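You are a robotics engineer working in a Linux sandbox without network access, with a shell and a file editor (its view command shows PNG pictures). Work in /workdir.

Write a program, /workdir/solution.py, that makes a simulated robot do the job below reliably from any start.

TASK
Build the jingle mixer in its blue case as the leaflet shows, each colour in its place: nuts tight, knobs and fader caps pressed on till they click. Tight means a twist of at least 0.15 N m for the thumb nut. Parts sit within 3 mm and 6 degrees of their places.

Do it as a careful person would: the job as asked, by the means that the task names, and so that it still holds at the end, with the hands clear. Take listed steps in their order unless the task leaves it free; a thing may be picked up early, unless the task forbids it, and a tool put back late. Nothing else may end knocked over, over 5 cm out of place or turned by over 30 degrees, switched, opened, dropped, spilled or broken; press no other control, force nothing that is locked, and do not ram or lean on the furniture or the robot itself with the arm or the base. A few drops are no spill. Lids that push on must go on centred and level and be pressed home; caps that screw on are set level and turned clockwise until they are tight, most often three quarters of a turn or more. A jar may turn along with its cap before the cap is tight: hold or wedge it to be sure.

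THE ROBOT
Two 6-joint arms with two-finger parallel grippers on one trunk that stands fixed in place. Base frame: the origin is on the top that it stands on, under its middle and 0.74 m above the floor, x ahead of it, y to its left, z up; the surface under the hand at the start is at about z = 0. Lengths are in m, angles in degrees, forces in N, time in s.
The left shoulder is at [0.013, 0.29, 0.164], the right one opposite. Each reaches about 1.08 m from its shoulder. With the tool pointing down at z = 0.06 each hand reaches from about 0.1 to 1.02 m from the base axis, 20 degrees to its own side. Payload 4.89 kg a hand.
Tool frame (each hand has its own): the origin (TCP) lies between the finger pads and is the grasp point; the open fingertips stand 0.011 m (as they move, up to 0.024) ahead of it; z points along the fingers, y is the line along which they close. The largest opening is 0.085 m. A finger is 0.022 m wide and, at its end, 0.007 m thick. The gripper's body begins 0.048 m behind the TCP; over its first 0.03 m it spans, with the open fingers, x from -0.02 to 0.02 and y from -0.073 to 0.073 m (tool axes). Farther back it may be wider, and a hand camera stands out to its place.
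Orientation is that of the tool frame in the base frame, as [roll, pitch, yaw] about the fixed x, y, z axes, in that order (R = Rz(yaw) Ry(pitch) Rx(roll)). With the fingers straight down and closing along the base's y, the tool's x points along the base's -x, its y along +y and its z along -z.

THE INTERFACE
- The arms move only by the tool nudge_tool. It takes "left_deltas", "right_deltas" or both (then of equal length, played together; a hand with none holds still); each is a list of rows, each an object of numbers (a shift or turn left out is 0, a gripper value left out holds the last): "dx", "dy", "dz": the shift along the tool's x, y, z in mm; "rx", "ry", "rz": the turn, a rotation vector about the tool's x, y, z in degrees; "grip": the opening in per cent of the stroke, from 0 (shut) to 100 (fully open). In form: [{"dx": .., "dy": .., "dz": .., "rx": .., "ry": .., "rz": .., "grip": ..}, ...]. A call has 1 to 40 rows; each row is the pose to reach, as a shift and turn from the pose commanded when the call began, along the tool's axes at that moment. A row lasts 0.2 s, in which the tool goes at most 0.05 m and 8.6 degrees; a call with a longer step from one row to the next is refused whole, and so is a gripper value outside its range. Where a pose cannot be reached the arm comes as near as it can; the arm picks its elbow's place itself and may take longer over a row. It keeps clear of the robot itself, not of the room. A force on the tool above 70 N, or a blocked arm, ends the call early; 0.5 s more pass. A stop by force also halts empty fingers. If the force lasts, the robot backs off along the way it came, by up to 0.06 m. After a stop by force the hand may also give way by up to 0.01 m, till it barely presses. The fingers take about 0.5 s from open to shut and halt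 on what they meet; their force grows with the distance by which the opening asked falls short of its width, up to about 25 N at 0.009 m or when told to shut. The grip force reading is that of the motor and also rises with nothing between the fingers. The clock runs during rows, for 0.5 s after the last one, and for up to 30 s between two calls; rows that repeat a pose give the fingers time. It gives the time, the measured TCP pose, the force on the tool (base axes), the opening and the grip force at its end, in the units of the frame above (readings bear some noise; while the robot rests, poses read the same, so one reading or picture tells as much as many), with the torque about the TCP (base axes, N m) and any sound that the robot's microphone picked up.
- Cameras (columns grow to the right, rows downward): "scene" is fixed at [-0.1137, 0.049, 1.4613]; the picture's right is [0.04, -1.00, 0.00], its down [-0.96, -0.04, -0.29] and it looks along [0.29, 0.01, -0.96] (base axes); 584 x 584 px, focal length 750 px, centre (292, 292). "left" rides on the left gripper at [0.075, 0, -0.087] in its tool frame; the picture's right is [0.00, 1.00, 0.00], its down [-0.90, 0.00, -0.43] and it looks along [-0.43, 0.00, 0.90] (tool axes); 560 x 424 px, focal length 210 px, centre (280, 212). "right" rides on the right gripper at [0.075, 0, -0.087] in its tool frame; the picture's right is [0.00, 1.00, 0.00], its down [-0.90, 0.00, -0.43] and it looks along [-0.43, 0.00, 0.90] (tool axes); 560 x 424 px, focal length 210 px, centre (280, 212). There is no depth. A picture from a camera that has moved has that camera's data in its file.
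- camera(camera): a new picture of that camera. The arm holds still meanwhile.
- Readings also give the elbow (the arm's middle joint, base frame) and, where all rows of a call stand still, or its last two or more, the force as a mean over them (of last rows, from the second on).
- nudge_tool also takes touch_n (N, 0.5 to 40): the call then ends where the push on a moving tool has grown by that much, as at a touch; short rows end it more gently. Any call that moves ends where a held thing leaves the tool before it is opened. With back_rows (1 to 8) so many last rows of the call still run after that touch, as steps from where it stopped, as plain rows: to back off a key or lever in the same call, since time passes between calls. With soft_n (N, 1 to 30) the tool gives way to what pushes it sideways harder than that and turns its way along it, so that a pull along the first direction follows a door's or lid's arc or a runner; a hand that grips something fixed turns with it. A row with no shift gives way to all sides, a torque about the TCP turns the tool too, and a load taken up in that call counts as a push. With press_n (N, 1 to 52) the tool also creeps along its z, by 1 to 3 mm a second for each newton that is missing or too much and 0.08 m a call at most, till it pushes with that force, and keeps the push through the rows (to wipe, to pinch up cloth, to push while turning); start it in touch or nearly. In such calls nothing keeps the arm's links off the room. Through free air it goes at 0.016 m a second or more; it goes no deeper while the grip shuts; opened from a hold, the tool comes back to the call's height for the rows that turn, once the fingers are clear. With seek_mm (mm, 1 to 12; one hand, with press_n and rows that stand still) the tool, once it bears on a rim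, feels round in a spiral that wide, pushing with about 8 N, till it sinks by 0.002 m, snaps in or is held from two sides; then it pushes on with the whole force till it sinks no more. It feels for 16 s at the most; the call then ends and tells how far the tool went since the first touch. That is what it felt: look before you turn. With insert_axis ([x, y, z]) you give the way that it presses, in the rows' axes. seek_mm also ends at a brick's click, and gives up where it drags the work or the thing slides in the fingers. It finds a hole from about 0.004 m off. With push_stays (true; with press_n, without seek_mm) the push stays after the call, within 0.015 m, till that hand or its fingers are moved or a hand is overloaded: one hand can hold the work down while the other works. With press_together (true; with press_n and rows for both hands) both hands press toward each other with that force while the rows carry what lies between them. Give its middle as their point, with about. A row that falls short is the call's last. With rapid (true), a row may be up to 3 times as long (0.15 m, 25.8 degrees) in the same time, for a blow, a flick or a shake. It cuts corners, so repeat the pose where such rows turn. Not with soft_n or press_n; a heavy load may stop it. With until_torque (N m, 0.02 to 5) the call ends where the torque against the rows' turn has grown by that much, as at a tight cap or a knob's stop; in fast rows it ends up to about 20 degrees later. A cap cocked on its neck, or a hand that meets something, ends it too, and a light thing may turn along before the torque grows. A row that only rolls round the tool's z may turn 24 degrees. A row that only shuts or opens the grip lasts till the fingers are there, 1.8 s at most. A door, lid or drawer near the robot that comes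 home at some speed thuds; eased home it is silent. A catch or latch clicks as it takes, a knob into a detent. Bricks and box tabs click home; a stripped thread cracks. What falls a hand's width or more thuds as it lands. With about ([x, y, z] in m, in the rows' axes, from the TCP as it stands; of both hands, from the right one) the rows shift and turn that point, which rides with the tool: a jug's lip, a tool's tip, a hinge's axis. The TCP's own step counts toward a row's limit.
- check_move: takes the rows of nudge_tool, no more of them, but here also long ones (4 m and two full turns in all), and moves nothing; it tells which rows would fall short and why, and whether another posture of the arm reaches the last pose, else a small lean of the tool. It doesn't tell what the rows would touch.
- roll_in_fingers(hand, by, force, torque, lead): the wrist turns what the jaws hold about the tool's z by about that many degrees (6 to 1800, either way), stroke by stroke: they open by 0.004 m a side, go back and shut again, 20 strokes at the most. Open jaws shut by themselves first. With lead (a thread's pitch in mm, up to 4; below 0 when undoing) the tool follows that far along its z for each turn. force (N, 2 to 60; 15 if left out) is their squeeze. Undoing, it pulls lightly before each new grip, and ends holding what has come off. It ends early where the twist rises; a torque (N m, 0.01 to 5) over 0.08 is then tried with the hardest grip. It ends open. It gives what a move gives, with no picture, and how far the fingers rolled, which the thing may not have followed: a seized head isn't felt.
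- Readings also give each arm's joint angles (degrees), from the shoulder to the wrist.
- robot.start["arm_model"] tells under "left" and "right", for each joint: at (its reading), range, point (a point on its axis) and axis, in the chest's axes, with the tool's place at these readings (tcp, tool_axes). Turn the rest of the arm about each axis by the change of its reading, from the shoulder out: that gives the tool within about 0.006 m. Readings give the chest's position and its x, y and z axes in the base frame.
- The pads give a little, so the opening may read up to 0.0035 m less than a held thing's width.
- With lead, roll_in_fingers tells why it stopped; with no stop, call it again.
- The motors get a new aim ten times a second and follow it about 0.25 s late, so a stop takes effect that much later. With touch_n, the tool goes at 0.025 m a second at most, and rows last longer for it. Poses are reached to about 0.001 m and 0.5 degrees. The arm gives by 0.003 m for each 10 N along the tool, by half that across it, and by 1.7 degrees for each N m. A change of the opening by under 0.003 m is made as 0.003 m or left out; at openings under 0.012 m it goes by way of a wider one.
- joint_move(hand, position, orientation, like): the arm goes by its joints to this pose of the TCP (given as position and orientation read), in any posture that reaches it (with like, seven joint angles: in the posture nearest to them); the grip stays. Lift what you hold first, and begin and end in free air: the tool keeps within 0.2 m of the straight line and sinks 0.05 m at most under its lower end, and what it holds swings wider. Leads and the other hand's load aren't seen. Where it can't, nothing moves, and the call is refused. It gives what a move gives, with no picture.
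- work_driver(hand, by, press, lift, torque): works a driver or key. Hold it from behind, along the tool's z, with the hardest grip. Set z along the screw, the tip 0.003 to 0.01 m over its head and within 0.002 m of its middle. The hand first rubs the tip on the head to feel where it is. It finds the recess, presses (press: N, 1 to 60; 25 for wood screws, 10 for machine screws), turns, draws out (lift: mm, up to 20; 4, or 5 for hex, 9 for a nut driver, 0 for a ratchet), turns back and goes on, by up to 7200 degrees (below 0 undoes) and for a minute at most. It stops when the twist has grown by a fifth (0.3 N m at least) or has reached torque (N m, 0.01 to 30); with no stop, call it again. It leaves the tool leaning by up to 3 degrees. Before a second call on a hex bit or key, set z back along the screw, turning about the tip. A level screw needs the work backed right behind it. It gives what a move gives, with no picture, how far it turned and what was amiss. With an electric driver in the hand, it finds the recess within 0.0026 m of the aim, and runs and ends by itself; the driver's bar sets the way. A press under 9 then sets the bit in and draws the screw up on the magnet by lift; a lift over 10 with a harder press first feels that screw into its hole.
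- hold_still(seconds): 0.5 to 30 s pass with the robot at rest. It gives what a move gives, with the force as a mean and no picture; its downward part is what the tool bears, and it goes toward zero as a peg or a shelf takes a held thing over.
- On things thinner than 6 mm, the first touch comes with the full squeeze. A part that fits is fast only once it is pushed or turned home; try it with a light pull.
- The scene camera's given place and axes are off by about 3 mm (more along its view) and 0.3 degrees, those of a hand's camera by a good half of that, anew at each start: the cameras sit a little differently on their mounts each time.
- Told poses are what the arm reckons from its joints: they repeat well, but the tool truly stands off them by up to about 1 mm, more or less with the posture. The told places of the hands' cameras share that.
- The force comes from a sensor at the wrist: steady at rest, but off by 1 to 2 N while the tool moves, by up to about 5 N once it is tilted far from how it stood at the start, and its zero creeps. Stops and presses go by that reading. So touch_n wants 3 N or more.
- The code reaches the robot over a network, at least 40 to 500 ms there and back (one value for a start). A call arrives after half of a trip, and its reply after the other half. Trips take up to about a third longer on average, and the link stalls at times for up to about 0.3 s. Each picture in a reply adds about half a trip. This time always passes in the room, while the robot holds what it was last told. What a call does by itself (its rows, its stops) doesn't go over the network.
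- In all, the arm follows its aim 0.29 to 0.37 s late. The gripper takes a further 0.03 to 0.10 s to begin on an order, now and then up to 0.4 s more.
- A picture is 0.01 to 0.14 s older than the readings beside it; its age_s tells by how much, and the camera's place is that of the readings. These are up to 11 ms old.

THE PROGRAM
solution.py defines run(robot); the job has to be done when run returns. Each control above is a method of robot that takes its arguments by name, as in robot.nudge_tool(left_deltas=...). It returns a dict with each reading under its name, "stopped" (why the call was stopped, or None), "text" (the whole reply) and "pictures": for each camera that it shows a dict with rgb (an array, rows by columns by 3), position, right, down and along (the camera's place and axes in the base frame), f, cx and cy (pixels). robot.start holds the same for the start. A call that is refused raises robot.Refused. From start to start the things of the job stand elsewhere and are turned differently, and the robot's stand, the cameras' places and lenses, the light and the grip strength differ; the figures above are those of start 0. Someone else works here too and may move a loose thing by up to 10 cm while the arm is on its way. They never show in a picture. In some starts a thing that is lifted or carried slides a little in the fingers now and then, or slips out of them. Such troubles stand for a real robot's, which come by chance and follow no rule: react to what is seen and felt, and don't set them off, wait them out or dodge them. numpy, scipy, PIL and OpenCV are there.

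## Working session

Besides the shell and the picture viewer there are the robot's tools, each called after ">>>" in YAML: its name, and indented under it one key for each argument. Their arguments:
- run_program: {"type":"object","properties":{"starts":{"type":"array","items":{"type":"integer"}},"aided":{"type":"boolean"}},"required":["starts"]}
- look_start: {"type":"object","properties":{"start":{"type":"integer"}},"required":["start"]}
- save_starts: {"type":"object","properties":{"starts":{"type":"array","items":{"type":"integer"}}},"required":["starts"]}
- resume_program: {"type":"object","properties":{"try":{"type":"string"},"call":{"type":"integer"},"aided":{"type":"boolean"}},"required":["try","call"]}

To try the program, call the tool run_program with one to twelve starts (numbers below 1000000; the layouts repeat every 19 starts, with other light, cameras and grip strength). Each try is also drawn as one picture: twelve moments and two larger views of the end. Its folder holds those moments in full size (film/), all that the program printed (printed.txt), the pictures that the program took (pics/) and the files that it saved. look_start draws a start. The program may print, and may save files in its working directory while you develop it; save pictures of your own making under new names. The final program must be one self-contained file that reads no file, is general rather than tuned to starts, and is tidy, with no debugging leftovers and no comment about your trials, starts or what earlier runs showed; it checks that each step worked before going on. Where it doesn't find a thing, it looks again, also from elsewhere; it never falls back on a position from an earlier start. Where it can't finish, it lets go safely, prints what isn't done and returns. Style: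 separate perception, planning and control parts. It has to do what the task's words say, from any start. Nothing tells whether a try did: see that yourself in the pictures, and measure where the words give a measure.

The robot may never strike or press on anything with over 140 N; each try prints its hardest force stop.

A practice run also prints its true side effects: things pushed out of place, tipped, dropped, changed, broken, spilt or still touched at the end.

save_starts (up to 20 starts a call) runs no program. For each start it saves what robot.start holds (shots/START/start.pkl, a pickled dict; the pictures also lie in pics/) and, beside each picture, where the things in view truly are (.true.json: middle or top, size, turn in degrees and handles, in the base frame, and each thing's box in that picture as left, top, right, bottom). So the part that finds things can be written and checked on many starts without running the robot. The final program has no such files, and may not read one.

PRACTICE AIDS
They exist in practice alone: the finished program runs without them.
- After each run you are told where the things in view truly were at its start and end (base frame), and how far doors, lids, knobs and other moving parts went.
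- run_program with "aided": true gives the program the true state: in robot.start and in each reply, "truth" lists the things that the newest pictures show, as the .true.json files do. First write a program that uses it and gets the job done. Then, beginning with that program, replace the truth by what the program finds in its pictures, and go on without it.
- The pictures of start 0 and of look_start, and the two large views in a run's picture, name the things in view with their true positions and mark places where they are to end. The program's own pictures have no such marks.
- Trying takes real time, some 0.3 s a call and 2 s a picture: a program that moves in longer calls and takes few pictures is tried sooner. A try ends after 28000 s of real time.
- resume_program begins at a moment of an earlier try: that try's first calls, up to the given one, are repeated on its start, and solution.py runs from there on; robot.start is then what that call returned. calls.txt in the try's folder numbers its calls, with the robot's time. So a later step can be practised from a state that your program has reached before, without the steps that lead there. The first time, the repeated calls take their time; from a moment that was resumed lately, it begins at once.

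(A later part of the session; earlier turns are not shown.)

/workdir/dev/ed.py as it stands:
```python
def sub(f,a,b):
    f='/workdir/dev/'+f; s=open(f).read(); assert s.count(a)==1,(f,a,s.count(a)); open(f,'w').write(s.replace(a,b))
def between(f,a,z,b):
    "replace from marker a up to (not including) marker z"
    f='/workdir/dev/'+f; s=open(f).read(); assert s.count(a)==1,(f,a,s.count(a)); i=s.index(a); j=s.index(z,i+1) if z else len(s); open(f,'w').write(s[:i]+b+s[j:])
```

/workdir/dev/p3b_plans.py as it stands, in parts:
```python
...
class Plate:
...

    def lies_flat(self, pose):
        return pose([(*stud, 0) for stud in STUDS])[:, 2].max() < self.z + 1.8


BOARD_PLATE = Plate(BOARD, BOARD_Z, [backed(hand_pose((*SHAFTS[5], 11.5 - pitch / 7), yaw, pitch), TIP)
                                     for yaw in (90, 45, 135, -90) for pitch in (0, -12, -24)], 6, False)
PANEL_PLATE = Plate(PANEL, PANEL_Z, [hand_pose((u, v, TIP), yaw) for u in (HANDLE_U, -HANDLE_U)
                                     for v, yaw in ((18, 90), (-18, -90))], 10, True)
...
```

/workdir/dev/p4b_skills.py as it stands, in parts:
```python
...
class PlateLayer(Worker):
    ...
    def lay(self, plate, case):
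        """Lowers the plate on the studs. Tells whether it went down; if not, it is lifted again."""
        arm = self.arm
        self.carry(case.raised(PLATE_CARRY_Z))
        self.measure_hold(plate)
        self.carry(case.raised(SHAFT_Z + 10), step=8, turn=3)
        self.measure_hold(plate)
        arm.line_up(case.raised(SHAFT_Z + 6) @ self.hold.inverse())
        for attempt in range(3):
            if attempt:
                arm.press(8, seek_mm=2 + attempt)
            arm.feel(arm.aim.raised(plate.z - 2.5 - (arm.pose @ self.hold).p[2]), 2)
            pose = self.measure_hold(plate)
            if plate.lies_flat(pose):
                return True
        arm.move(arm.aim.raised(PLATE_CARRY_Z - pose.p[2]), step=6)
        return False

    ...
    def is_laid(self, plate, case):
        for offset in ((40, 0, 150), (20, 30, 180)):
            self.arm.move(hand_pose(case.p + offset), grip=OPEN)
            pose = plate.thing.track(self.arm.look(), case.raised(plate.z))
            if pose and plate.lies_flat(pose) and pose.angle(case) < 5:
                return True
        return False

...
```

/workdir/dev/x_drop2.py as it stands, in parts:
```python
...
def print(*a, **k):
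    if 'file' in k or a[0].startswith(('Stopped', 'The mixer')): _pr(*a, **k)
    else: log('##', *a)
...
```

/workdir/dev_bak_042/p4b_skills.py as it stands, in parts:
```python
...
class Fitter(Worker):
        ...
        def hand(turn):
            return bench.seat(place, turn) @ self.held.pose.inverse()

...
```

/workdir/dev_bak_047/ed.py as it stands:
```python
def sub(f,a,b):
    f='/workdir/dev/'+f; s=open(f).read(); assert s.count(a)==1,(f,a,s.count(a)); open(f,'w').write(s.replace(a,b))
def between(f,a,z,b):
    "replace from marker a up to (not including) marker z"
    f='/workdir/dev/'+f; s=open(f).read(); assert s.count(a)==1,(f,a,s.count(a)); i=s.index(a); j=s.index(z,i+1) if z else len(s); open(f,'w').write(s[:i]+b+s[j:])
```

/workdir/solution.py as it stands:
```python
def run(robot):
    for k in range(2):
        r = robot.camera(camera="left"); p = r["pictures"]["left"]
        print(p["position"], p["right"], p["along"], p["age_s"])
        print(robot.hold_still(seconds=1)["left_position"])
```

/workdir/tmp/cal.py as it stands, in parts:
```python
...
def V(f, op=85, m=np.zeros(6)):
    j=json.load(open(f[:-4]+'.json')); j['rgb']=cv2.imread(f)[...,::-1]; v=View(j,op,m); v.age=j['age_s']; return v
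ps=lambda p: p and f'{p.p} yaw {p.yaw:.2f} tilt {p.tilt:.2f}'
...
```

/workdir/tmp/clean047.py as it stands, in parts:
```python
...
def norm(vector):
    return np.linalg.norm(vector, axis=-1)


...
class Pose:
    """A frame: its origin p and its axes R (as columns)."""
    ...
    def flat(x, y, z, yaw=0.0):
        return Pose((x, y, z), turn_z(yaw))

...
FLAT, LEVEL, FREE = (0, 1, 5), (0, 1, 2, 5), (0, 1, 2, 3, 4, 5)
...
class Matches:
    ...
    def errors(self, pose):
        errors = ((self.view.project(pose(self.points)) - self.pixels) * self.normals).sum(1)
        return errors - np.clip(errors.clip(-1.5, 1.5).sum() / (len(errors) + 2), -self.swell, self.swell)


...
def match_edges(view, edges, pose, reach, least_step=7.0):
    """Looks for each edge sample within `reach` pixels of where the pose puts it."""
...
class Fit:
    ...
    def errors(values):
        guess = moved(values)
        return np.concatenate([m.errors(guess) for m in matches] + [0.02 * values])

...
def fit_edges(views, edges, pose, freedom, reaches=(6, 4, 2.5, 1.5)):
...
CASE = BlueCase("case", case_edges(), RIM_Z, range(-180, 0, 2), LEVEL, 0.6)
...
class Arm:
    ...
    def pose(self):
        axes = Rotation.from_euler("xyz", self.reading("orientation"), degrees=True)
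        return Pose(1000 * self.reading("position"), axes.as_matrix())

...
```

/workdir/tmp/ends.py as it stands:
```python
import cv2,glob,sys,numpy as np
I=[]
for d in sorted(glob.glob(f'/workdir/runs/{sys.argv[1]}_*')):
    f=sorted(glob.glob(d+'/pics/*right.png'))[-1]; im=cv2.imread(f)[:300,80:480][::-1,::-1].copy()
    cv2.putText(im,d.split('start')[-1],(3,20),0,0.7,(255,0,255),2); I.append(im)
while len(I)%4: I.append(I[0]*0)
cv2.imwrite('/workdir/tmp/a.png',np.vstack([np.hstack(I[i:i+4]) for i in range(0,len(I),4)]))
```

```bash
cd /workdir && cp tmp/clean047.py solution.py && ls runs/049_start179/pics && cd tmp && python - <<'EOF'
from cal import *
c=Pose.flat(320.67,111.44,0,-90.26); m=np.array([0.6,0,3.31,0,-.55,-.13])
for f in ['/workdir/runs/047_start179/pics/052_left.png']+sorted(glob.glob('/workdir/runs/049_start179/pics/*left.png')):
    v=V(f,85,m); M=match_edges(v,CASE.edges,c,3); e=M.errors(c)
    sh=np.linalg.lstsq(M.normals,e,rcond=None)[0] if len(e) else None
    print(f[-28:],v.told.p,ps(fit_edges([v],CASE.edges,c,FLAT).pose),sh)
EOF
sed -n 1,72p ../dev/p3a_reach.py
```

```text
053_left.json
053_left.png
054_left.json
054_left.png
056_left.json
056_left.png
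7_start179/pics/052_left.png [189.1  73.  176.9] [322.27 110.58   0.  ] yaw -90.30 tilt 0.00 [ 0.88 -1.47]
9_start179/pics/053_left.png [189.1  73.1 176.9] [322.3  110.71   0.  ] yaw -90.28 tilt 0.00 [ 0.75 -1.45]
9_start179/pics/054_left.png [189.1  73.2 176.9] [322.25 110.84   0.  ] yaw -90.29 tilt 0.00 [ 0.57 -1.5 ]
9_start179/pics/056_left.png [189.1  73.2 176.9] [322.32 110.61   0.  ] yaw -90.32 tilt 0.00 [ 0.69 -1.57]
# ======================================================================================
# Planning
# ======================================================================================

TIP = 23.7
WRIST_BACK = 242.0
ROLL_LIMIT = 155.0
OPEN = 85.0
CARRY_Z = 115.0
FINGERS_DOWN = np.diag([-1.0, 1.0, -1.0])


def hand_pose(position, yaw=0.0, pitch=0.0):
    """Fingers down. At yaw 0 the camera is on the robot's side; pitch tips the fingers ahead."""
    return Pose(position, turn_z(yaw) @ rotation((0, -pitch, 0)) @ FINGERS_DOWN)


def hand_yaw(pose):
    R = pose.R @ FINGERS_DOWN
    return math.degrees(math.atan2(R[1, 0] - R[0, 1], R[0, 0] + R[1, 1]))


def backed(hand, distance):
    """The hand drawn back along its fingers."""
    return hand @ Pose((0, 0, -distance))


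class Reach:
    """A rough model of one arm: which way it heads for a pose, and how its wrist must turn."""

    def __init__(self, model):
        points = 1000 * np.array(model["point"])
        self.base = points[0, :2]
        self.offset = (points[5] - points[0]) @ model["axis"][1]

    def radius(self, pose):
        return norm(pose((0, 0, -WRIST_BACK))[:2] - self.base)

    def heading(self, pose):
        x, y = pose((0, 0, -WRIST_BACK))[:2] - self.base
        return math.degrees(math.atan2(y, x) - math.asin(np.clip(self.offset / math.hypot(x, y), -1, 1)))

    def roll(self, pose):
        return wrap(hand_yaw(pose) - self.heading(pose))

    def slack(self, pose):
        """How far the wrist is inside the ring that it can reach."""
        least = np.interp(pose.p[2], (30, 120), (250, 215))
        return min(self.radius(pose) - least, 890 - self.radius(pose))

    def likely(self, pose):
        return self.slack(pose) > 0 and abs(self.roll(pose)) < ROLL_LIMIT + 8

    def between(self, start, end, fractions, about):
        """Poses on the way. The point `about` goes straight, and the wrist turns the way that its range allows."""
        yaws = [self.heading(pose) + self.roll(pose) for pose in (start, end)]
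        leans = [rotation_vector(turn_z(-yaw) @ pose.R @ FINGERS_DOWN) for yaw, pose in zip(yaws, (start, end))]
        ends = np.c_[[start(about), end(about)], leans, yaws]
        return [Pose(mix[:3], turn_z(mix[6]) @ rotation(mix[3:6]) @ FINGERS_DOWN) @ Pose(np.negative(about))
                for mix in ends[0] + np.outer(fractions, ends[1] - ends[0])]

    def path(self, poses, step, turn, about=(0, 0, 0)):
        """The way through the poses, cut into steps no longer than the given ones."""
        path = []
        for start, end in itertools.pairwise(poses):
            rough = self.between(start, end, np.linspace(0, 1, 9), about)
            need = 8 * max(max(a.distance(b) / step, a.angle(b) / turn) for a, b in itertools.pairwise(rough))
            count = max(1, math.ceil(need))
            path += self.between(start, end, np.arange(1, count + 1) / count, about)
        return path
```

```bash
cd /workdir/dev && cat > e_.py <<'EOF'
from ed import *
between('p3b_plans.py','    def lies_flat(self, pose):','\n\nBOARD_PLATE','''    def lies_flat(self, pose, hand, doubt):
        """Whether it is down at every stud, if its tilt as seen from this hand may be off by `doubt`."""
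        studs = pose([(*stud, 0) for stud in STUDS])
        return (studs[:, 2] < self.z + 1.8 + math.radians(doubt) * norm((studs - hand.p)[:, :2])).all()
''')
sub('p4b_skills.py','            if plate.lies_flat(pose):\n','            if plate.lies_flat(pose, arm.pose, 0.45 * attempt):\n')
sub('p4b_skills.py','for offset in ((40, 0, 150), (20, 30, 180)):','for offset, doubt in (((40, 0, 150), 0.15), ((20, 30, 180), 0.35)):')
sub('p4b_skills.py','if pose and plate.lies_flat(pose) and','if pose and plate.lies_flat(pose, self.arm.pose, doubt) and')
EOF
python e_.py && cd .. && cat dev/p[0-9]*.py > solution.py && python -c "import solution" && awk 'length>120' solution.py | wc -l && grep -n lies_flat solution.py && python tmp/ends.py 047
```

```text
0
1259:    def lies_flat(self, pose, hand, doubt):
1659:            if plate.lies_flat(pose, arm.pose, 0.45 * attempt):
1673:            if pose and plate.lies_flat(pose, self.arm.pose, doubt) and pose.angle(case) < 5:
```

View /workdir/tmp/a.png

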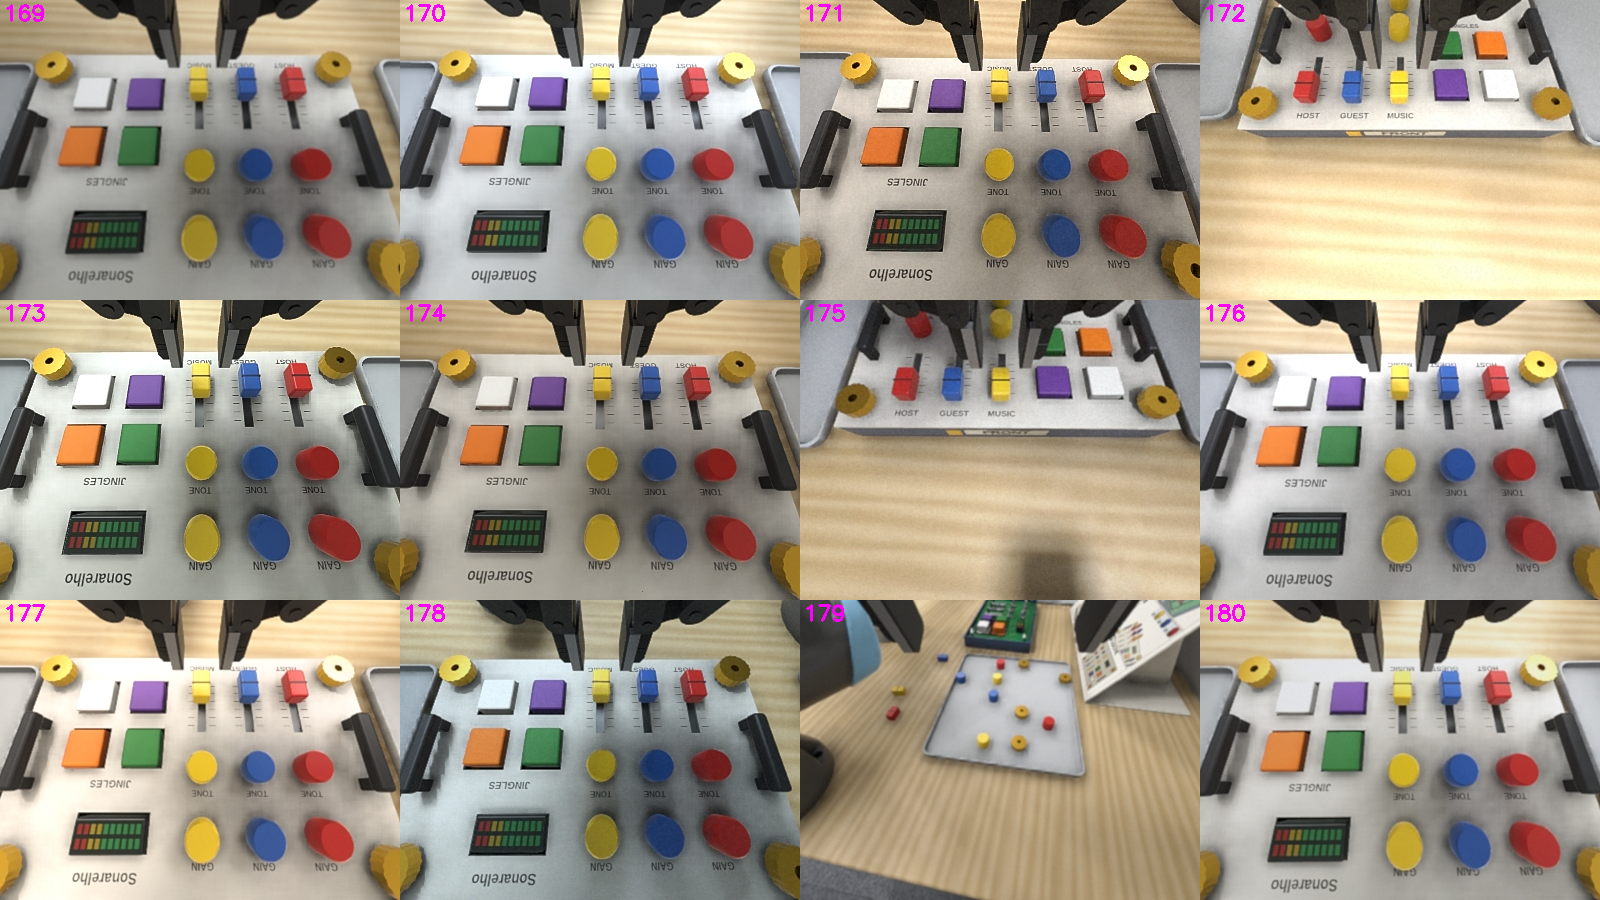

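>>> run_program:
  starts: [179,181,182,183,184,185,186,187,188,189,190,191]
  aided: false

```text
start 179: the program ran to its end; ended at 1003 s after 553 calls; force stops 0; side effects: none; picture: runs/050_start179/film.png
truly, at the start (base frame, m): circuit board middle [0.315, 0.425, 0.032], turned -90.0 degrees; front panel middle [0.531, 0.419, 0.029], turned 86.0 degrees; green jingle pad middle [0.515, -0.236, 0.011], turned -70.0 degrees; orange jingle pad middle [0.349, -0.257, 0.015], turned -105.0 degrees; purple jingle pad middle [0.456, -0.296, 0.015], turned -89.0 degrees; white jingle pad middle [0.468, -0.185, 0.015], turned 3.0 degrees; thumb nut middle [0.386, -0.091, 0.011], turned -34.0 degrees; thumb nut middle [0.476, -0.126, 0.011], turned 109.0 degrees; thumb nut middle [0.394, -0.233, 0.011], turned -89.0 degrees; thumb nut middle [0.396, -0.297, 0.011], turned -89.0 degrees; red knob middle [0.334, -0.103, 0.014], turned -89.0 degrees; red knob middle [0.443, -0.25, 0.014], turned -4.0 degrees; blue knob middle [0.336, -0.203, 0.014], turned -89.0 degrees; blue knob middle [0.258, -0.162, 0.014], turned -84.0 degrees; yellow knob middle [0.335, -0.153, 0.014], turned -89.0 degrees; yellow knob middle [0.339, -0.302, 0.014], turned -89.0 degrees
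truly, at the end (base frame, m): circuit board middle [0.319, 0.108, 0.036], turned -90.0 degrees; front panel middle [0.318, 0.108, 0.047], turned -90.0 degrees; green jingle pad middle [0.315, 0.069, 0.034], turned 90.0 degrees; orange jingle pad middle [0.315, 0.026, 0.034], turned 90.0 degrees; purple jingle pad middle [0.273, 0.068, 0.034], turned 90.0 degrees; white jingle pad middle [0.273, 0.026, 0.034], turned -90.0 degrees; thumb nut middle [0.253, 0.226, 0.044], turned -49.0 degrees; thumb nut middle [0.252, -0.008, 0.044], turned 97.0 degrees; thumb nut middle [0.386, -0.008, 0.044], turned -99.0 degrees; thumb nut middle [0.387, 0.226, 0.044], turned -130.0 degrees; red knob middle [0.369, 0.188, 0.048], turned -28.0 degrees; red knob middle [0.329, 0.188, 0.048], turned 71.0 degrees; blue knob middle [0.369, 0.15, 0.048], turned -59.0 degrees; blue knob middle [0.329, 0.15, 0.048], turned 7.0 degrees; yellow knob middle [0.369, 0.112, 0.048], turned -59.0 degrees; yellow knob middle [0.329, 0.112, 0.048], turned -104.0 degrees
Setback: the pad has slid in the fingers.
The mixer is built.

start 181: the program ran to its end; ended at 1007 s after 534 calls; force stops 0; side effects: none; picture: runs/050_start181/film.png
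truly, at the start (base frame, m): circuit board middle [0.265, 0.425, 0.032], turned -90.0 degrees; front panel middle [0.46, 0.425, 0.029], turned -90.0 degrees; green jingle pad middle [0.398, -0.184, 0.015], turned -51.0 degrees; orange jingle pad middle [0.401, -0.105, 0.015], turned -162.0 degrees; purple jingle pad middle [0.385, -0.286, 0.015], turned -90.0 degrees; white jingle pad middle [0.462, -0.269, 0.011], turned -146.0 degrees; thumb nut middle [0.325, -0.094, 0.011], turned -90.0 degrees; thumb nut middle [0.325, -0.158, 0.011], turned -90.0 degrees; thumb nut middle [0.335, -0.232, 0.011], turned -74.0 degrees; thumb nut middle [0.325, -0.286, 0.011], turned -90.0 degrees; red knob middle [0.268, -0.09, 0.014], turned -90.0 degrees; red knob middle [0.285, -0.234, 0.014], turned -161.0 degrees; blue knob middle [0.268, -0.19, 0.014], turned -90.0 degrees; blue knob middle [0.23, -0.099, 0.014], turned 171.0 degrees; yellow knob middle [0.268, -0.14, 0.014], turned -90.0 degrees; yellow knob middle [0.268, -0.29, 0.014], turned -90.0 degrees
truly, at the end (base frame, m): circuit board middle [0.269, 0.109, 0.036], turned -90.0 degrees; front panel middle [0.269, 0.109, 0.047], turned -90.0 degrees; green jingle pad middle [0.265, 0.069, 0.034], turned -179.0 degrees; orange jingle pad middle [0.266, 0.027, 0.034], turned 90.0 degrees; purple jingle pad middle [0.223, 0.068, 0.034], turned 90.0 degrees; white jingle pad middle [0.223, 0.027, 0.034], turned 90.0 degrees; thumb nut middle [0.203, 0.226, 0.044], turned -72.0 degrees; thumb nut middle [0.336, -0.008, 0.044], turned -98.0 degrees; thumb nut middle [0.337, 0.226, 0.044], turned -72.0 degrees; thumb nut middle [0.202, -0.008, 0.044], turned -70.0 degrees; red knob middle [0.319, 0.189, 0.048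], turned -29.0 degrees; red knob middle [0.279, 0.189, 0.048], turned -86.0 degrees; blue knob middle [0.279, 0.151, 0.048], turned -60.0 degrees; blue knob middle [0.319, 0.151, 0.048], turned -157.0 degrees; yellow knob middle [0.319, 0.113, 0.048], turned -60.0 degrees; yellow knob middle [0.279, 0.113, 0.048], turned -45.0 degrees
The mixer is built.

start 182: the program ran to its end; ended at 978 s after 503 calls; force stops 0; side effects: none; picture: runs/050_start182/film.png
truly, at the start (base frame, m): circuit board middle [0.347, 0.402, 0.032], turned -92.0 degrees; front panel middle [0.594, 0.384, 0.029], turned 59.0 degrees; green jingle pad middle [0.503, -0.32, 0.011], turned -156.0 degrees; orange jingle pad middle [0.375, -0.144, 0.015], turned 137.0 degrees; purple jingle pad middle [0.435, -0.336, 0.015], turned -90.0 degrees; white jingle pad middle [0.373, -0.275, 0.015], turned 160.0 degrees; thumb nut middle [0.456, -0.088, 0.007], turned 51.0 degrees; thumb nut middle [0.431, -0.15, 0.011], turned -18.0 degrees; thumb nut middle [0.384, -0.2, 0.011], turned -118.0 degrees; thumb nut middle [0.375, -0.336, 0.011], turned -90.0 degrees; red knob middle [0.42, -0.287, 0.014], turned 154.0 degrees; red knob middle [0.318, -0.29, 0.014], turned -90.0 degrees; blue knob middle [0.322, -0.143, 0.014], turned 144.0 degrees; blue knob middle [0.175, -0.143, 0.01], turned -123.0 degrees; yellow knob middle [0.457, -0.227, 0.014], turned -106.0 degrees; yellow knob middle [0.318, -0.34, 0.014], turned -90.0 degrees
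truly, at the end (base frame, m): circuit board middle [0.32, 0.061, 0.036], turned -90.0 degrees; front panel middle [0.321, 0.06, 0.047], turned -90.0 degrees; green jingle pad middle [0.316, 0.021, 0.034], turned 90.0 degrees; orange jingle pad middle [0.316, -0.022, 0.034], turned 0.0 degrees; purple jingle pad middle [0.273, 0.021, 0.034], turned -90.0 degrees; white jingle pad middle [0.274, -0.022, 0.034], turned 90.0 degrees; thumb nut middle [0.387, 0.176, 0.044], turned -24.0 degrees; thumb nut middle [0.253, 0.177, 0.044], turned 29.0 degrees; thumb nut middle [0.386, -0.058, 0.044], turned -143.0 degrees; thumb nut middle [0.252, -0.057, 0.044], turned -89.0 degrees; red knob middle [0.33, 0.141, 0.048], turned -131.0 degrees; red knob middle [0.37, 0.14, 0.048], turned -47.0 degrees; blue knob middle [0.37, 0.102, 0.048], turned -170.0 degrees; blue knob middle [0.33, 0.103, 0.048], turned -96.0 degrees; yellow knob middle [0.33, 0.065, 0.048], turned -64.0 degrees; yellow knob middle [0.37, 0.064, 0.048], turned -46.0 degrees
The mixer is built.

start 183: the program ran to its end; ended at 1055 s after 538 calls; force stops 0; side effects: none; picture: runs/050_start183/film.png
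truly, at the start (base frame, m): circuit board middle [0.275, 0.38, 0.032], turned -88.0 degrees; front panel middle [0.47, 0.385, 0.029], turned -88.0 degrees; green jingle pad middle [0.37, -0.274, 0.015], turned -99.0 degrees; orange jingle pad middle [0.385, -0.144, 0.015], turned -90.0 degrees; purple jingle pad middle [0.385, -0.336, 0.015], turned -90.0 degrees; white jingle pad middle [0.462, -0.267, 0.011], turned 122.0 degrees; thumb nut middle [0.319, -0.156, 0.011], turned 90.0 degrees; thumb nut middle [0.316, -0.199, 0.011], turned -138.0 degrees; thumb nut middle [0.325, -0.272, 0.011], turned -90.0 degrees; thumb nut middle [0.325, -0.336, 0.011], turned -90.0 degrees; red knob middle [0.461, -0.317, 0.01], turned 153.0 degrees; red knob middle [0.372, -0.216, 0.014], turned 150.0 degrees; blue knob middle [0.268, -0.24, 0.014], turned -90.0 degrees; blue knob middle [0.229, -0.122, 0.014], turned -34.0 degrees; yellow knob middle [0.268, -0.19, 0.014], turned -90.0 degrees; yellow knob middle [0.268, -0.34, 0.014], turned -90.0 degrees
truly, at the end (base frame, m): circuit board middle [0.269, 0.06, 0.036], turned -90.0 degrees; front panel middle [0.268, 0.059, 0.047], turned -90.0 degrees; green jingle pad middle [0.264, 0.02, 0.034], turned 180.0 degrees; orange jingle pad middle [0.264, -0.022, 0.034], turned 180.0 degrees; purple jingle pad middle [0.223, 0.02, 0.034], turned -90.0 degrees; white jingle pad middle [0.222, -0.022, 0.034], turned 0.0 degrees; thumb nut middle [0.202, 0.176, 0.044], turned 120.0 degrees; thumb nut middle [0.335, -0.058, 0.044], turned -149.0 degrees; thumb nut middle [0.336, 0.176, 0.044], turned -90.0 degrees; thumb nut middle [0.201, -0.058, 0.044], turned -90.0 degrees; red knob middle [0.279, 0.14, 0.048],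 turned -132.0 degrees; red knob middle [0.319, 0.14, 0.048], turned -165.0 degrees; blue knob middle [0.279, 0.102, 0.048], turned -62.0 degrees; blue knob middle [0.319, 0.102, 0.048], turned -77.0 degrees; yellow knob middle [0.319, 0.064, 0.048], turned -62.0 degrees; yellow knob middle [0.279, 0.064, 0.048], turned -63.0 degrees
The mixer is built.

start 184: the program ran to its end; ended at 1082 s after 536 calls; force stops 0; side effects: none; picture: runs/050_start184/film.png
truly, at the start (base frame, m): circuit board middle [0.315, 0.425, 0.032], turned -90.0 degrees; front panel middle [0.51, 0.425, 0.029], turned -90.0 degrees; green jingle pad middle [0.435, -0.222, 0.015], turned -90.0 degrees; orange jingle pad middle [0.323, -0.19, 0.015], turned -94.0 degrees; purple jingle pad middle [0.435, -0.286, 0.015], turned -90.0 degrees; white jingle pad middle [0.435, -0.158, 0.015], turned -90.0 degrees; thumb nut middle [0.375, -0.094, 0.011], turned -90.0 degrees; thumb nut middle [0.418, -0.082, 0.011], turned -8.0 degrees; thumb nut middle [0.385, -0.191, 0.011], turned -139.0 degrees; thumb nut middle [0.375, -0.286, 0.011], turned -90.0 degrees; red knob middle [0.318, -0.09, 0.014], turned -90.0 degrees; red knob middle [0.318, -0.24, 0.014], turned -90.0 degrees; blue knob middle [0.485, -0.236, 0.01], turned -30.0 degrees; blue knob middle [0.242, -0.067, 0.014], turned -67.0 degrees; yellow knob middle [0.365, -0.141, 0.014], turned -121.0 degrees; yellow knob middle [0.318, -0.29, 0.014], turned -90.0 degrees
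truly, at the end (base frame, m): circuit board middle [0.32, 0.111, 0.036], turned -90.0 degrees; front panel middle [0.32, 0.111, 0.047], turned -90.0 degrees; green jingle pad middle [0.315, 0.071, 0.034], turned -180.0 degrees; orange jingle pad middle [0.316, 0.028, 0.034], turned 180.0 degrees; purple jingle pad middle [0.273, 0.071, 0.034], turned 90.0 degrees; white jingle pad middle [0.274, 0.029, 0.034], turned 180.0 degrees; thumb nut middle [0.387, -0.006, 0.044], turned -137.0 degrees; thumb nut middle [0.253, 0.228, 0.044], turned -28.0 degrees; thumb nut middle [0.387, 0.228, 0.044], turned -130.0 degrees; thumb nut middle [0.253, -0.006, 0.044], turned 38.0 degrees; red knob middle [0.369, 0.191, 0.048], turned -30.0 degrees; red knob middle [0.329, 0.191, 0.048], turned -18.0 degrees; blue knob middle [0.329, 0.153, 0.048], turned 0.0 degrees; blue knob middle [0.369, 0.153, 0.048], turned -31.0 degrees; yellow knob middle [0.369, 0.115, 0.048], turned -91.0 degrees; yellow knob middle [0.329, 0.115, 0.048], turned -45.0 degrees
The mixer is built.

start 185: the program ran to its end; ended at 950 s after 531 calls; force stops 0; side effects: none; picture: runs/050_start185/film.png
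truly, at the start (base frame, m): circuit board middle [0.265, 0.325, 0.032], turned -90.0 degrees; front panel middle [0.523, 0.324, 0.029], turned -47.0 degrees; green jingle pad middle [0.461, -0.312, 0.011], turned -104.0 degrees; orange jingle pad middle [0.385, -0.194, 0.015], turned -90.0 degrees; purple jingle pad middle [0.385, -0.386, 0.015], turned -90.0 degrees; white jingle pad middle [0.394, -0.256, 0.015], turned 109.0 degrees; thumb nut middle [0.325, -0.194, 0.011], turned -90.0 degrees; thumb nut middle [0.338, -0.271, 0.011], turned 175.0 degrees; thumb nut middle [0.325, -0.322, 0.011], turned -90.0 degrees; thumb nut middle [0.325, -0.386, 0.011], turned -90.0 degrees; red knob middle [0.268, -0.19, 0.014], turned -90.0 degrees; red knob middle [0.363, -0.344, 0.014], turned 157.0 degrees; blue knob middle [0.268, -0.29, 0.014], turned -90.0 degrees; blue knob middle [0.191, -0.169, 0.014], turned 73.0 degrees; yellow knob middle [0.297, -0.252, 0.014], turned -156.0 degrees; yellow knob middle [0.268, -0.39, 0.014], turned -90.0 degrees
truly, at the end (base frame, m): circuit board middle [0.269, 0.009, 0.036], turned -90.0 degrees; front panel middle [0.269, 0.01, 0.047], turned -90.0 degrees; green jingle pad middle [0.265, -0.03, 0.034], turned 91.0 degrees; orange jingle pad middle [0.265, -0.072, 0.034], turned -180.0 degrees; purple jingle pad middle [0.223, -0.031, 0.034], turned 1.0 degrees; white jingle pad middle [0.223, -0.073, 0.034], turned 1.0 degrees; thumb nut middle [0.201, 0.127, 0.044], turned -68.0 degrees; thumb nut middle [0.336, -0.107, 0.044], turned 143.0 degrees; thumb nut middle [0.335, 0.127, 0.044], turned -70.0 degrees; thumb nut middle [0.202, -0.107, 0.044], turned -79.0 degrees; red knob middle [0.318, 0.09, 0.048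], turned -91.0 degrees; red knob middle [0.278, 0.089, 0.048], turned -127.0 degrees; blue knob middle [0.318, 0.052, 0.048], turned -46.0 degrees; blue knob middle [0.278, 0.051, 0.048], turned 104.0 degrees; yellow knob middle [0.279, 0.013, 0.048], turned -119.0 degrees; yellow knob middle [0.319, 0.014, 0.048], turned -63.0 degrees
The mixer is built.

start 186: the program ran to its end; ended at 955 s after 536 calls; force stops 0; side effects: none; picture: runs/050_start186/film.png
truly, at the start (base frame, m): circuit board middle [0.258, 0.451, 0.032], turned -93.0 degrees; front panel middle [0.509, 0.428, 0.029], turned -177.0 degrees; green jingle pad middle [0.414, -0.272, 0.011], turned -9.0 degrees; orange jingle pad middle [0.22, -0.216, 0.015], turned 24.0 degrees; purple jingle pad middle [0.335, -0.286, 0.015], turned -90.0 degrees; white jingle pad middle [0.345, -0.127, 0.015], turned 86.0 degrees; thumb nut middle [0.275, -0.094, 0.011], turned -90.0 degrees; thumb nut middle [0.375, -0.041, 0.007], turned -123.0 degrees; thumb nut middle [0.275, -0.222, 0.011], turned -90.0 degrees; thumb nut middle [0.275, -0.286, 0.011], turned -90.0 degrees; red knob middle [0.23, -0.069, 0.014], turned 156.0 degrees; red knob middle [0.405, -0.224, 0.01], turned -75.0 degrees; blue knob middle [0.327, -0.205, 0.014], turned -180.0 degrees; yellow knob middle [0.218, -0.14, 0.014], turned -90.0 degrees; yellow knob middle [0.218, -0.29, 0.014], turned -90.0 degrees; red fader cap middle [0.014, -0.281, 0.008], turned -46.0 degrees
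truly, at the end (base frame, m): circuit board middle [0.219, 0.109, 0.036], turned -90.0 degrees; front panel middle [0.219, 0.108, 0.047], turned -90.0 degrees; green jingle pad middle [0.215, 0.068, 0.034], turned -180.0 degrees; orange jingle pad middle [0.214, 0.026, 0.034], turned -90.0 degrees; purple jingle pad middle [0.173, 0.068, 0.034], turned 90.0 degrees; white jingle pad middle [0.172, 0.026, 0.034], turned -90.0 degrees; thumb nut middle [0.286, -0.008, 0.044], turned -79.0 degrees; thumb nut middle [0.153, 0.226, 0.044], turned -132.0 degrees; thumb nut middle [0.287, 0.226, 0.044], turned -84.0 degrees; thumb nut middle [0.152, -0.008, 0.044], turned 39.0 degrees; red knob middle [0.269, 0.188, 0.048], turned 128.0 degrees; red knob middle [0.229, 0.189, 0.048], turned -18.0 degrees; blue knob middle [0.269, 0.15, 0.048], turned -154.0 degrees; blue knob middle [0.229, 0.151, 0.048], turned 27.0 degrees; yellow knob middle [0.269, 0.112, 0.048], turned -64.0 degrees; yellow knob middle [0.229, 0.113, 0.048], turned -63.0 degrees
The mixer is built.

start 187: the program ran to its end; ended at 971 s after 549 calls; force stops 0; side effects: none; picture: runs/050_start187/film.png
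truly, at the start (base frame, m): circuit board middle [0.265, 0.375, 0.032], turned -90.0 degrees; front panel middle [0.519, 0.364, 0.029], turned 128.0 degrees; green jingle pad middle [0.4, -0.258, 0.015], turned -151.0 degrees; orange jingle pad middle [0.38, -0.129, 0.015], turned -99.0 degrees; purple jingle pad middle [0.385, -0.336, 0.015], turned -90.0 degrees; white jingle pad middle [0.386, -0.19, 0.015], turned 82.0 degrees; thumb nut middle [0.323, -0.186, 0.011], turned 147.0 degrees; thumb nut middle [0.283, -0.137, 0.011], turned 11.0 degrees; thumb nut middle [0.338, -0.244, 0.011], turned 67.0 degrees; thumb nut middle [0.325, -0.336, 0.011], turned -90.0 degrees; red knob middle [0.458, -0.279, 0.01], turned 164.0 degrees; red knob middle [0.268, -0.29, 0.014], turned -90.0 degrees; blue knob middle [0.268, -0.24, 0.014], turned -90.0 degrees; blue knob middle [0.082, -0.166, 0.01], turned -72.0 degrees; yellow knob middle [0.274, -0.181, 0.014], turned -143.0 degrees; yellow knob middle [0.268, -0.34, 0.014], turned -90.0 degrees
truly, at the end (base frame, m): circuit board middle [0.271, 0.061, 0.036], turned -90.0 degrees; front panel middle [0.27, 0.06, 0.047], turned -90.0 degrees; green jingle pad middle [0.266, 0.021, 0.034], turned 90.0 degrees; orange jingle pad middle [0.267, -0.02, 0.034], turned 90.0 degrees; purple jingle pad middle [0.225, 0.022, 0.034], turned -90.0 degrees; white jingle pad middle [0.225, -0.02, 0.034], turned 0.0 degrees; thumb nut middle [0.204, 0.178, 0.044], turned -161.0 degrees; thumb nut middle [0.336, -0.057, 0.044], turned -51.0 degrees; thumb nut middle [0.338, 0.177, 0.044], turned 57.0 degrees; thumb nut middle [0.202, -0.056, 0.044], turned -81.0 degrees; red knob middle [0.281, 0.141, 0.048], turned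 -113.0 degrees; red knob middle [0.321, 0.141, 0.048], turned -50.0 degrees; blue knob middle [0.321, 0.103, 0.048], turned -65.0 degrees; blue knob middle [0.281, 0.103, 0.048], turned -34.0 degrees; yellow knob middle [0.281, 0.065, 0.048], turned -113.0 degrees; yellow knob middle [0.321, 0.065, 0.048], turned -65.0 degrees
Setback: the right arm was stopped: stopped in row 8 (right hand): the held thing left the tool; the commanded pose is now the measured one.
The mixer is built.

start 188: the program ran to its end; ended at 946 s after 512 calls; force stops 0; side effects: none; picture: runs/050_start188/film.png
truly, at the start (base frame, m): circuit board middle [0.321, 0.399, 0.032], turned -92.0 degrees; front panel middle [0.589, 0.382, 0.029], turned -113.0 degrees; green jingle pad middle [0.428, -0.288, 0.015], turned 174.0 degrees; orange jingle pad middle [0.435, -0.144, 0.015], turned -90.0 degrees; purple jingle pad middle [0.435, -0.336, 0.015], turned -90.0 degrees; white jingle pad middle [0.435, -0.208, 0.015], turned -90.0 degrees; thumb nut middle [0.379, -0.183, 0.011], turned 140.0 degrees; thumb nut middle [0.515, -0.315, 0.007], turned -116.0 degrees; thumb nut middle [0.366, -0.256, 0.011], turned -64.0 degrees; thumb nut middle [0.375, -0.336, 0.011], turned -90.0 degrees; red knob middle [0.318, -0.14, 0.014], turned -90.0 degrees; red knob middle [0.318, -0.29, 0.014], turned -90.0 degrees; blue knob middle [0.318, -0.24, 0.014], turned -90.0 degrees; blue knob middle [0.266, -0.188, 0.014], turned 119.0 degrees; yellow knob middle [0.318, -0.19, 0.014], turned -90.0 degrees; yellow knob middle [0.318, -0.34, 0.014], turned -90.0 degrees
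truly, at the end (base frame, m): circuit board middle [0.321, 0.06, 0.036], turned -90.0 degrees; front panel middle [0.321, 0.06, 0.047], turned -90.0 degrees; green jingle pad middle [0.317, 0.019, 0.034], turned 0.0 degrees; orange jingle pad middle [0.317, -0.022, 0.034], turned 180.0 degrees; purple jingle pad middle [0.275, 0.019, 0.034], turned 0.0 degrees; white jingle pad middle [0.275, -0.022, 0.034], turned 180.0 degrees; thumb nut middle [0.253, 0.178, 0.044], turned -154.0 degrees; thumb nut middle [0.252, -0.056, 0.044], turned -124.0 degrees; thumb nut middle [0.386, -0.057, 0.044], turned -84.0 degrees; thumb nut middle [0.387, 0.177, 0.044], turned -147.0 degrees; red knob middle [0.371, 0.14, 0.048], turned -30.0 degrees; red knob middle [0.331, 0.14, 0.048], turned -19.0 degrees; blue knob middle [0.331, 0.102, 0.048], turned -63.0 degrees; blue knob middle [0.371, 0.102, 0.048], turned 152.0 degrees; yellow knob middle [0.371, 0.064, 0.048], turned -62.0 degrees; yellow knob middle [0.331, 0.064, 0.048], turned -112.0 degrees
The mixer is built.

start 189: the program ran to its end; ended at 1207 s after 662 calls; force stops 0; side effects: none; picture: runs/050_start189/film.png
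truly, at the start (base frame, m): circuit board middle [0.271, 0.382, 0.032], turned -91.0 degrees; front panel middle [0.553, 0.383, 0.027], turned -106.0 degrees; green jingle pad middle [0.373, -0.26, 0.015], turned -167.0 degrees; orange jingle pad middle [0.385, -0.144, 0.015], turned -90.0 degrees; purple jingle pad middle [0.385, -0.336, 0.015], turned -90.0 degrees; white jingle pad middle [0.403, -0.082, 0.011], turned -9.0 degrees; thumb nut middle [0.303, -0.121, 0.011], turned 14.0 degrees; thumb nut middle [0.387, -0.189, 0.011], turned 163.0 degrees; thumb nut middle [0.325, -0.272, 0.011], turned -90.0 degrees; thumb nut middle [0.325, -0.336, 0.011], turned -90.0 degrees; red knob middle [0.458, -0.273, 0.01], turned 137.0 degrees; red knob middle [0.274, -0.304, 0.014], turned 157.0 degrees; blue knob middle [0.268, -0.24, 0.014], turned -90.0 degrees; yellow knob middle [0.316, -0.221, 0.014], turned 105.0 degrees; yellow knob middle [0.268, -0.34, 0.014], turned -90.0 degrees; red fader cap middle [0.214, -0.299, 0.012], turned -106.0 degrees
truly, at the end (base frame, m): circuit board middle [0.268, 0.057, 0.036], turned -91.0 degrees; front panel middle [0.267, 0.057, 0.047], turned -91.0 degrees; green jingle pad middle [0.264, 0.017, 0.034], turned 89.0 degrees; orange jingle pad middle [0.263, -0.025, 0.034], turned 89.0 degrees; purple jingle pad middle [0.222, 0.018, 0.034], turned -91.0 degrees; white jingle pad middle [0.221, -0.024, 0.034], turned 179.0 degrees; thumb nut middle [0.333, -0.06, 0.044], turned 4.0 degrees; thumb nut middle [0.203, 0.176, 0.044], turned -136.0 degrees; thumb nut middle [0.337, 0.174, 0.044], turned -77.0 degrees; thumb nut middle [0.199, -0.058, 0.044], turned -89.0 degrees; red knob middle [0.279, 0.137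, 0.048], turned -150.0 degrees; red knob middle [0.319, 0.136, 0.048], turned -159.0 degrees; blue knob middle [0.279, 0.099, 0.048], turned -62.0 degrees; blue knob middle [0.319, 0.098, 0.048], turned -55.0 degrees; yellow knob middle [0.318, 0.06, 0.048], turned 134.0 degrees; yellow knob middle [0.278, 0.061, 0.048], turned -66.0 degrees
Setback: the nut did not go on its stud.
Setback: the right arm was stopped: stopped in row 5 (right hand): the held thing left the tool; the commanded pose is now the measured one.
Setback: the nut did not go on its stud.
The mixer is built.

start 190: the program ran to its end; ended at 1078 s after 588 calls; force stops 0; side effects: none; picture: runs/050_start190/film.png
truly, at the start (base frame, m): circuit board middle [0.265, 0.425, 0.032], turned -90.0 degrees; front panel middle [0.522, 0.444, 0.029], turned 133.0 degrees; green jingle pad middle [0.371, -0.208, 0.015], turned -90.0 degrees; orange jingle pad middle [0.371, -0.08, 0.015], turned -90.0 degrees; purple jingle pad middle [0.371, -0.272, 0.015], turned -90.0 degrees; white jingle pad middle [0.371, -0.144, 0.015], turned -90.0 degrees; thumb nut middle [0.311, -0.08, 0.011], turned -90.0 degrees; thumb nut middle [0.311, -0.144, 0.011], turned -90.0 degrees; thumb nut middle [0.434, -0.179, 0.007], turned -92.0 degrees; thumb nut middle [0.311, -0.272, 0.011], turned -90.0 degrees; red knob middle [0.265, -0.101, 0.014], turned -126.0 degrees; red knob middle [0.454, -0.237, 0.01], turned -6.0 degrees; blue knob middle [0.275, -0.192, 0.014], turned 16.0 degrees; yellow knob middle [0.268, -0.235, 0.014], turned -116.0 degrees; yellow knob middle [0.254, -0.276, 0.014], turned -90.0 degrees; yellow fader cap middle [-0.013, -0.164, 0.008], turned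 53.0 degrees
truly, at the end (base frame, m): circuit board middle [0.267, 0.108, 0.036], turned -90.0 degrees; front panel middle [0.268, 0.108, 0.047], turned -90.0 degrees; green jingle pad middle [0.264, 0.069, 0.034], turned -180.0 degrees; orange jingle pad middle [0.263, 0.027, 0.034], turned 180.0 degrees; purple jingle pad middle [0.222, 0.069, 0.034], turned 90.0 degrees; white jingle pad middle [0.222, 0.027, 0.034], turned 90.0 degrees; thumb nut middle [0.201, 0.226, 0.044], turned -69.0 degrees; thumb nut middle [0.202, -0.008, 0.044], turned 82.0 degrees; thumb nut middle [0.335, 0.226, 0.044], turned -86.0 degrees; thumb nut middle [0.336, -0.008, 0.044], turned -80.0 degrees; red knob middle [0.317, 0.188, 0.048], turned -83.0 degrees; red knob middle [0.277, 0.188, 0.048], turned 69.0 degrees; blue knob middle [0.317, 0.15, 0.048], turned 27.0 degrees; blue knob middle [0.277, 0.15, 0.048], turned 78.0 degrees; yellow knob middle [0.317, 0.112, 0.048], turned -105.0 degrees; yellow knob middle [0.277, 0.112, 0.048], turned -62.0 degrees
Setback: the right arm was stopped: stopped in row 5 (right hand): the held thing left the tool; the commanded pose is now the measured one.
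The mixer is built.

start 191: the program ran to its end; ended at 1183 s after 684 calls; force stops 0; side effects: none; picture: runs/050_start191/film.png
truly, at the start (base frame, m): circuit board middle [0.334, 0.431, 0.032], turned -86.0 degrees; front panel middle [0.593, 0.41, 0.027], turned -4.0 degrees; green jingle pad middle [0.435, -0.222, 0.015], turned -90.0 degrees; orange jingle pad middle [0.439, -0.033, 0.011], turned 0.0 degrees; purple jingle pad middle [0.435, -0.286, 0.015], turned -90.0 degrees; white jingle pad middle [0.435, -0.158, 0.015], turned -90.0 degrees; thumb nut middle [0.375, -0.094, 0.011], turned -90.0 degrees; thumb nut middle [0.335, -0.071, 0.011], turned -16.0 degrees; thumb nut middle [0.373, -0.203, 0.011], turned 170.0 degrees; thumb nut middle [0.375, -0.286, 0.011], turned -90.0 degrees; red knob middle [0.486, -0.106, 0.01], turned 69.0 degrees; red knob middle [0.336, -0.218, 0.014], turned 89.0 degrees; blue knob middle [0.508, -0.258, 0.01], turned -171.0 degrees; blue knob middle [0.248, -0.127, 0.014], turned 29.0 degrees; yellow knob middle [0.318, -0.14, 0.014], turned -90.0 degrees; yellow knob middle [0.318, -0.29, 0.014], turned -90.0 degrees
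truly, at the end (base frame, m): circuit board middle [0.32, 0.11, 0.036], turned -90.0 degrees; front panel middle [0.32, 0.11, 0.047], turned -90.0 degrees; green jingle pad middle [0.315, 0.07, 0.034], turned -180.0 degrees; orange jingle pad middle [0.317, 0.027, 0.034], turned -180.0 degrees; purple jingle pad middle [0.273, 0.07, 0.034], turned -90.0 degrees; white jingle pad middle [0.274, 0.028, 0.034], turned -180.0 degrees; thumb nut middle [0.253, 0.226, 0.044], turned -5.0 degrees; thumb nut middle [0.253, -0.008, 0.044], turned -19.0 degrees; thumb nut middle [0.387, -0.008, 0.044], turned 161.0 degrees; thumb nut middle [0.387, 0.226, 0.044], turned -74.0 degrees; red knob middle [0.329, 0.19, 0.048], turned 159.0 degrees; red knob middle [0.369, 0.19, 0.048], turned 132.0 degrees; blue knob middle [0.329, 0.152, 0.048], turned -143.0 degrees; blue knob middle [0.369, 0.152, 0.048], turned 69.0 degrees; yellow knob middle [0.37, 0.114, 0.048], turned -62.0 degrees; yellow knob middle [0.33, 0.114, 0.048], turned -45.0 degrees
Setback: the left arm was stopped: stopped in row 6 (left hand): the held thing left the tool; the commanded pose is now the measured one.
Setback: the fingers missed the thumb nut.
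Setback: the right arm was stopped: stopped in row 15 (right hand): the held thing left the tool; the commanded pose is now the measured one.
Setback: the right arm was stopped: stopped in row 25 (right hand): the held thing left the tool; the commanded pose is now the measured one.
Setback: the fingers met something beside the fader cap.
Setback: the fingers met something beside the fader cap.
The mixer is built.
```

```bash
cd /workdir && cp -r dev dev_bak_050 && cp solution.py tmp/clean050.py && python tmp/ends.py 050
```

```text
(no output)
```

View /workdir/tmp/a.png

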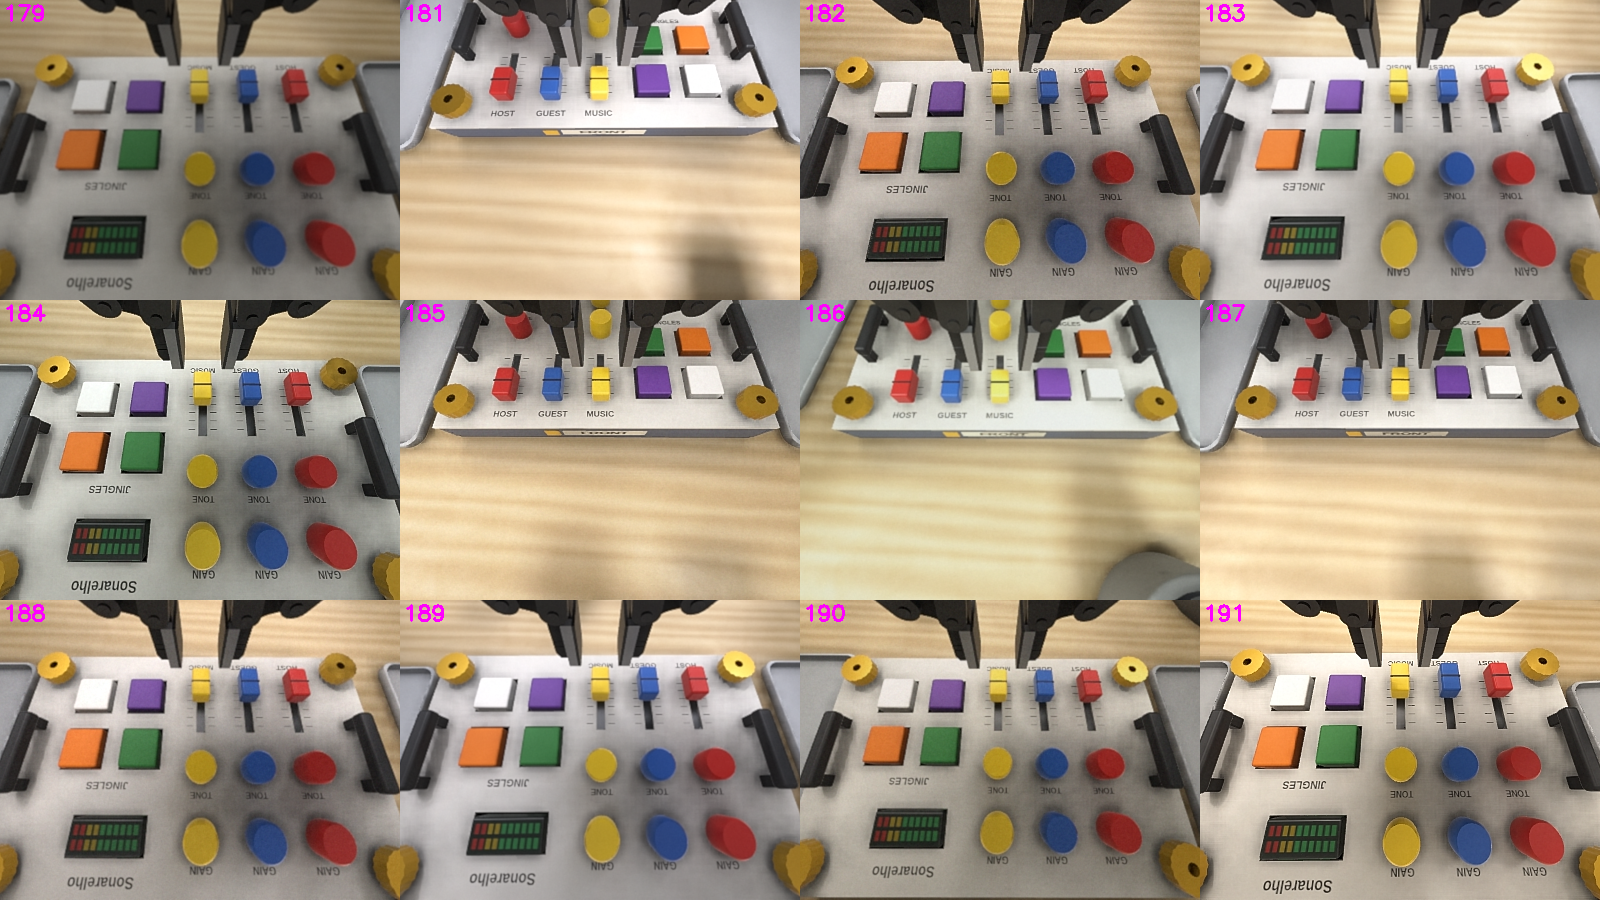

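```bash
cd /workdir && python - <<'EOF'
import ast,re,collections
s=open('solution.py').read(); t=ast.parse(s)
words=collections.Counter(re.findall(r'[A-Za-z_]\w*',s))
names=set()
for n in ast.walk(t):
    if isinstance(n,(ast.FunctionDef,ast.ClassDef)): names.add(n.name)
    elif isinstance(n,ast.Name) and isinstance(n.ctx,ast.Store): names.add(n.id)
    elif isinstance(n,ast.alias): names.add(n.asname or n.name)
print('used once:',[n for n in names if words[n]==1])
print('lines',s.count('\n'),'long',sum(len(l)>120 for l in s.splitlines()))
EOF
grep -n -i -E "truth|open\(|pickle|imwrite|debug|trial|todo|start [0-9]|earlier run|sleep" solution.py; grep -n "print(" solution.py; grep -n "#" solution.py | grep -v "====" 
```

```text
used once: ['run', '__call__', '__matmul__']
lines 2095 long 0
2026:                print(f"Setback: {setback}.")
2081:                print(f"While letting go: {setback}.")
2091:        print("The mixer is built.")
2093:        print(f"Stopped, because {setback}. Not done: {'; '.join(name for name, _ in steps)}.")
20:# Measures and geometry
133:# Perception: pictures and edge fitting
136:# The lower edge of the gripper in its own camera's picture (one half, as columns from the side
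137:# and rows from the bottom), at three openings.
397:# Perception: the large things
523:# Perception: the small parts
909:# Perception: what is known of the bench
1034:# Planning
1194:# From plain to awkward: the leans, sideways offsets, extra heights, skews and spare openings to try.
1407:# Control
1997:# The job
```

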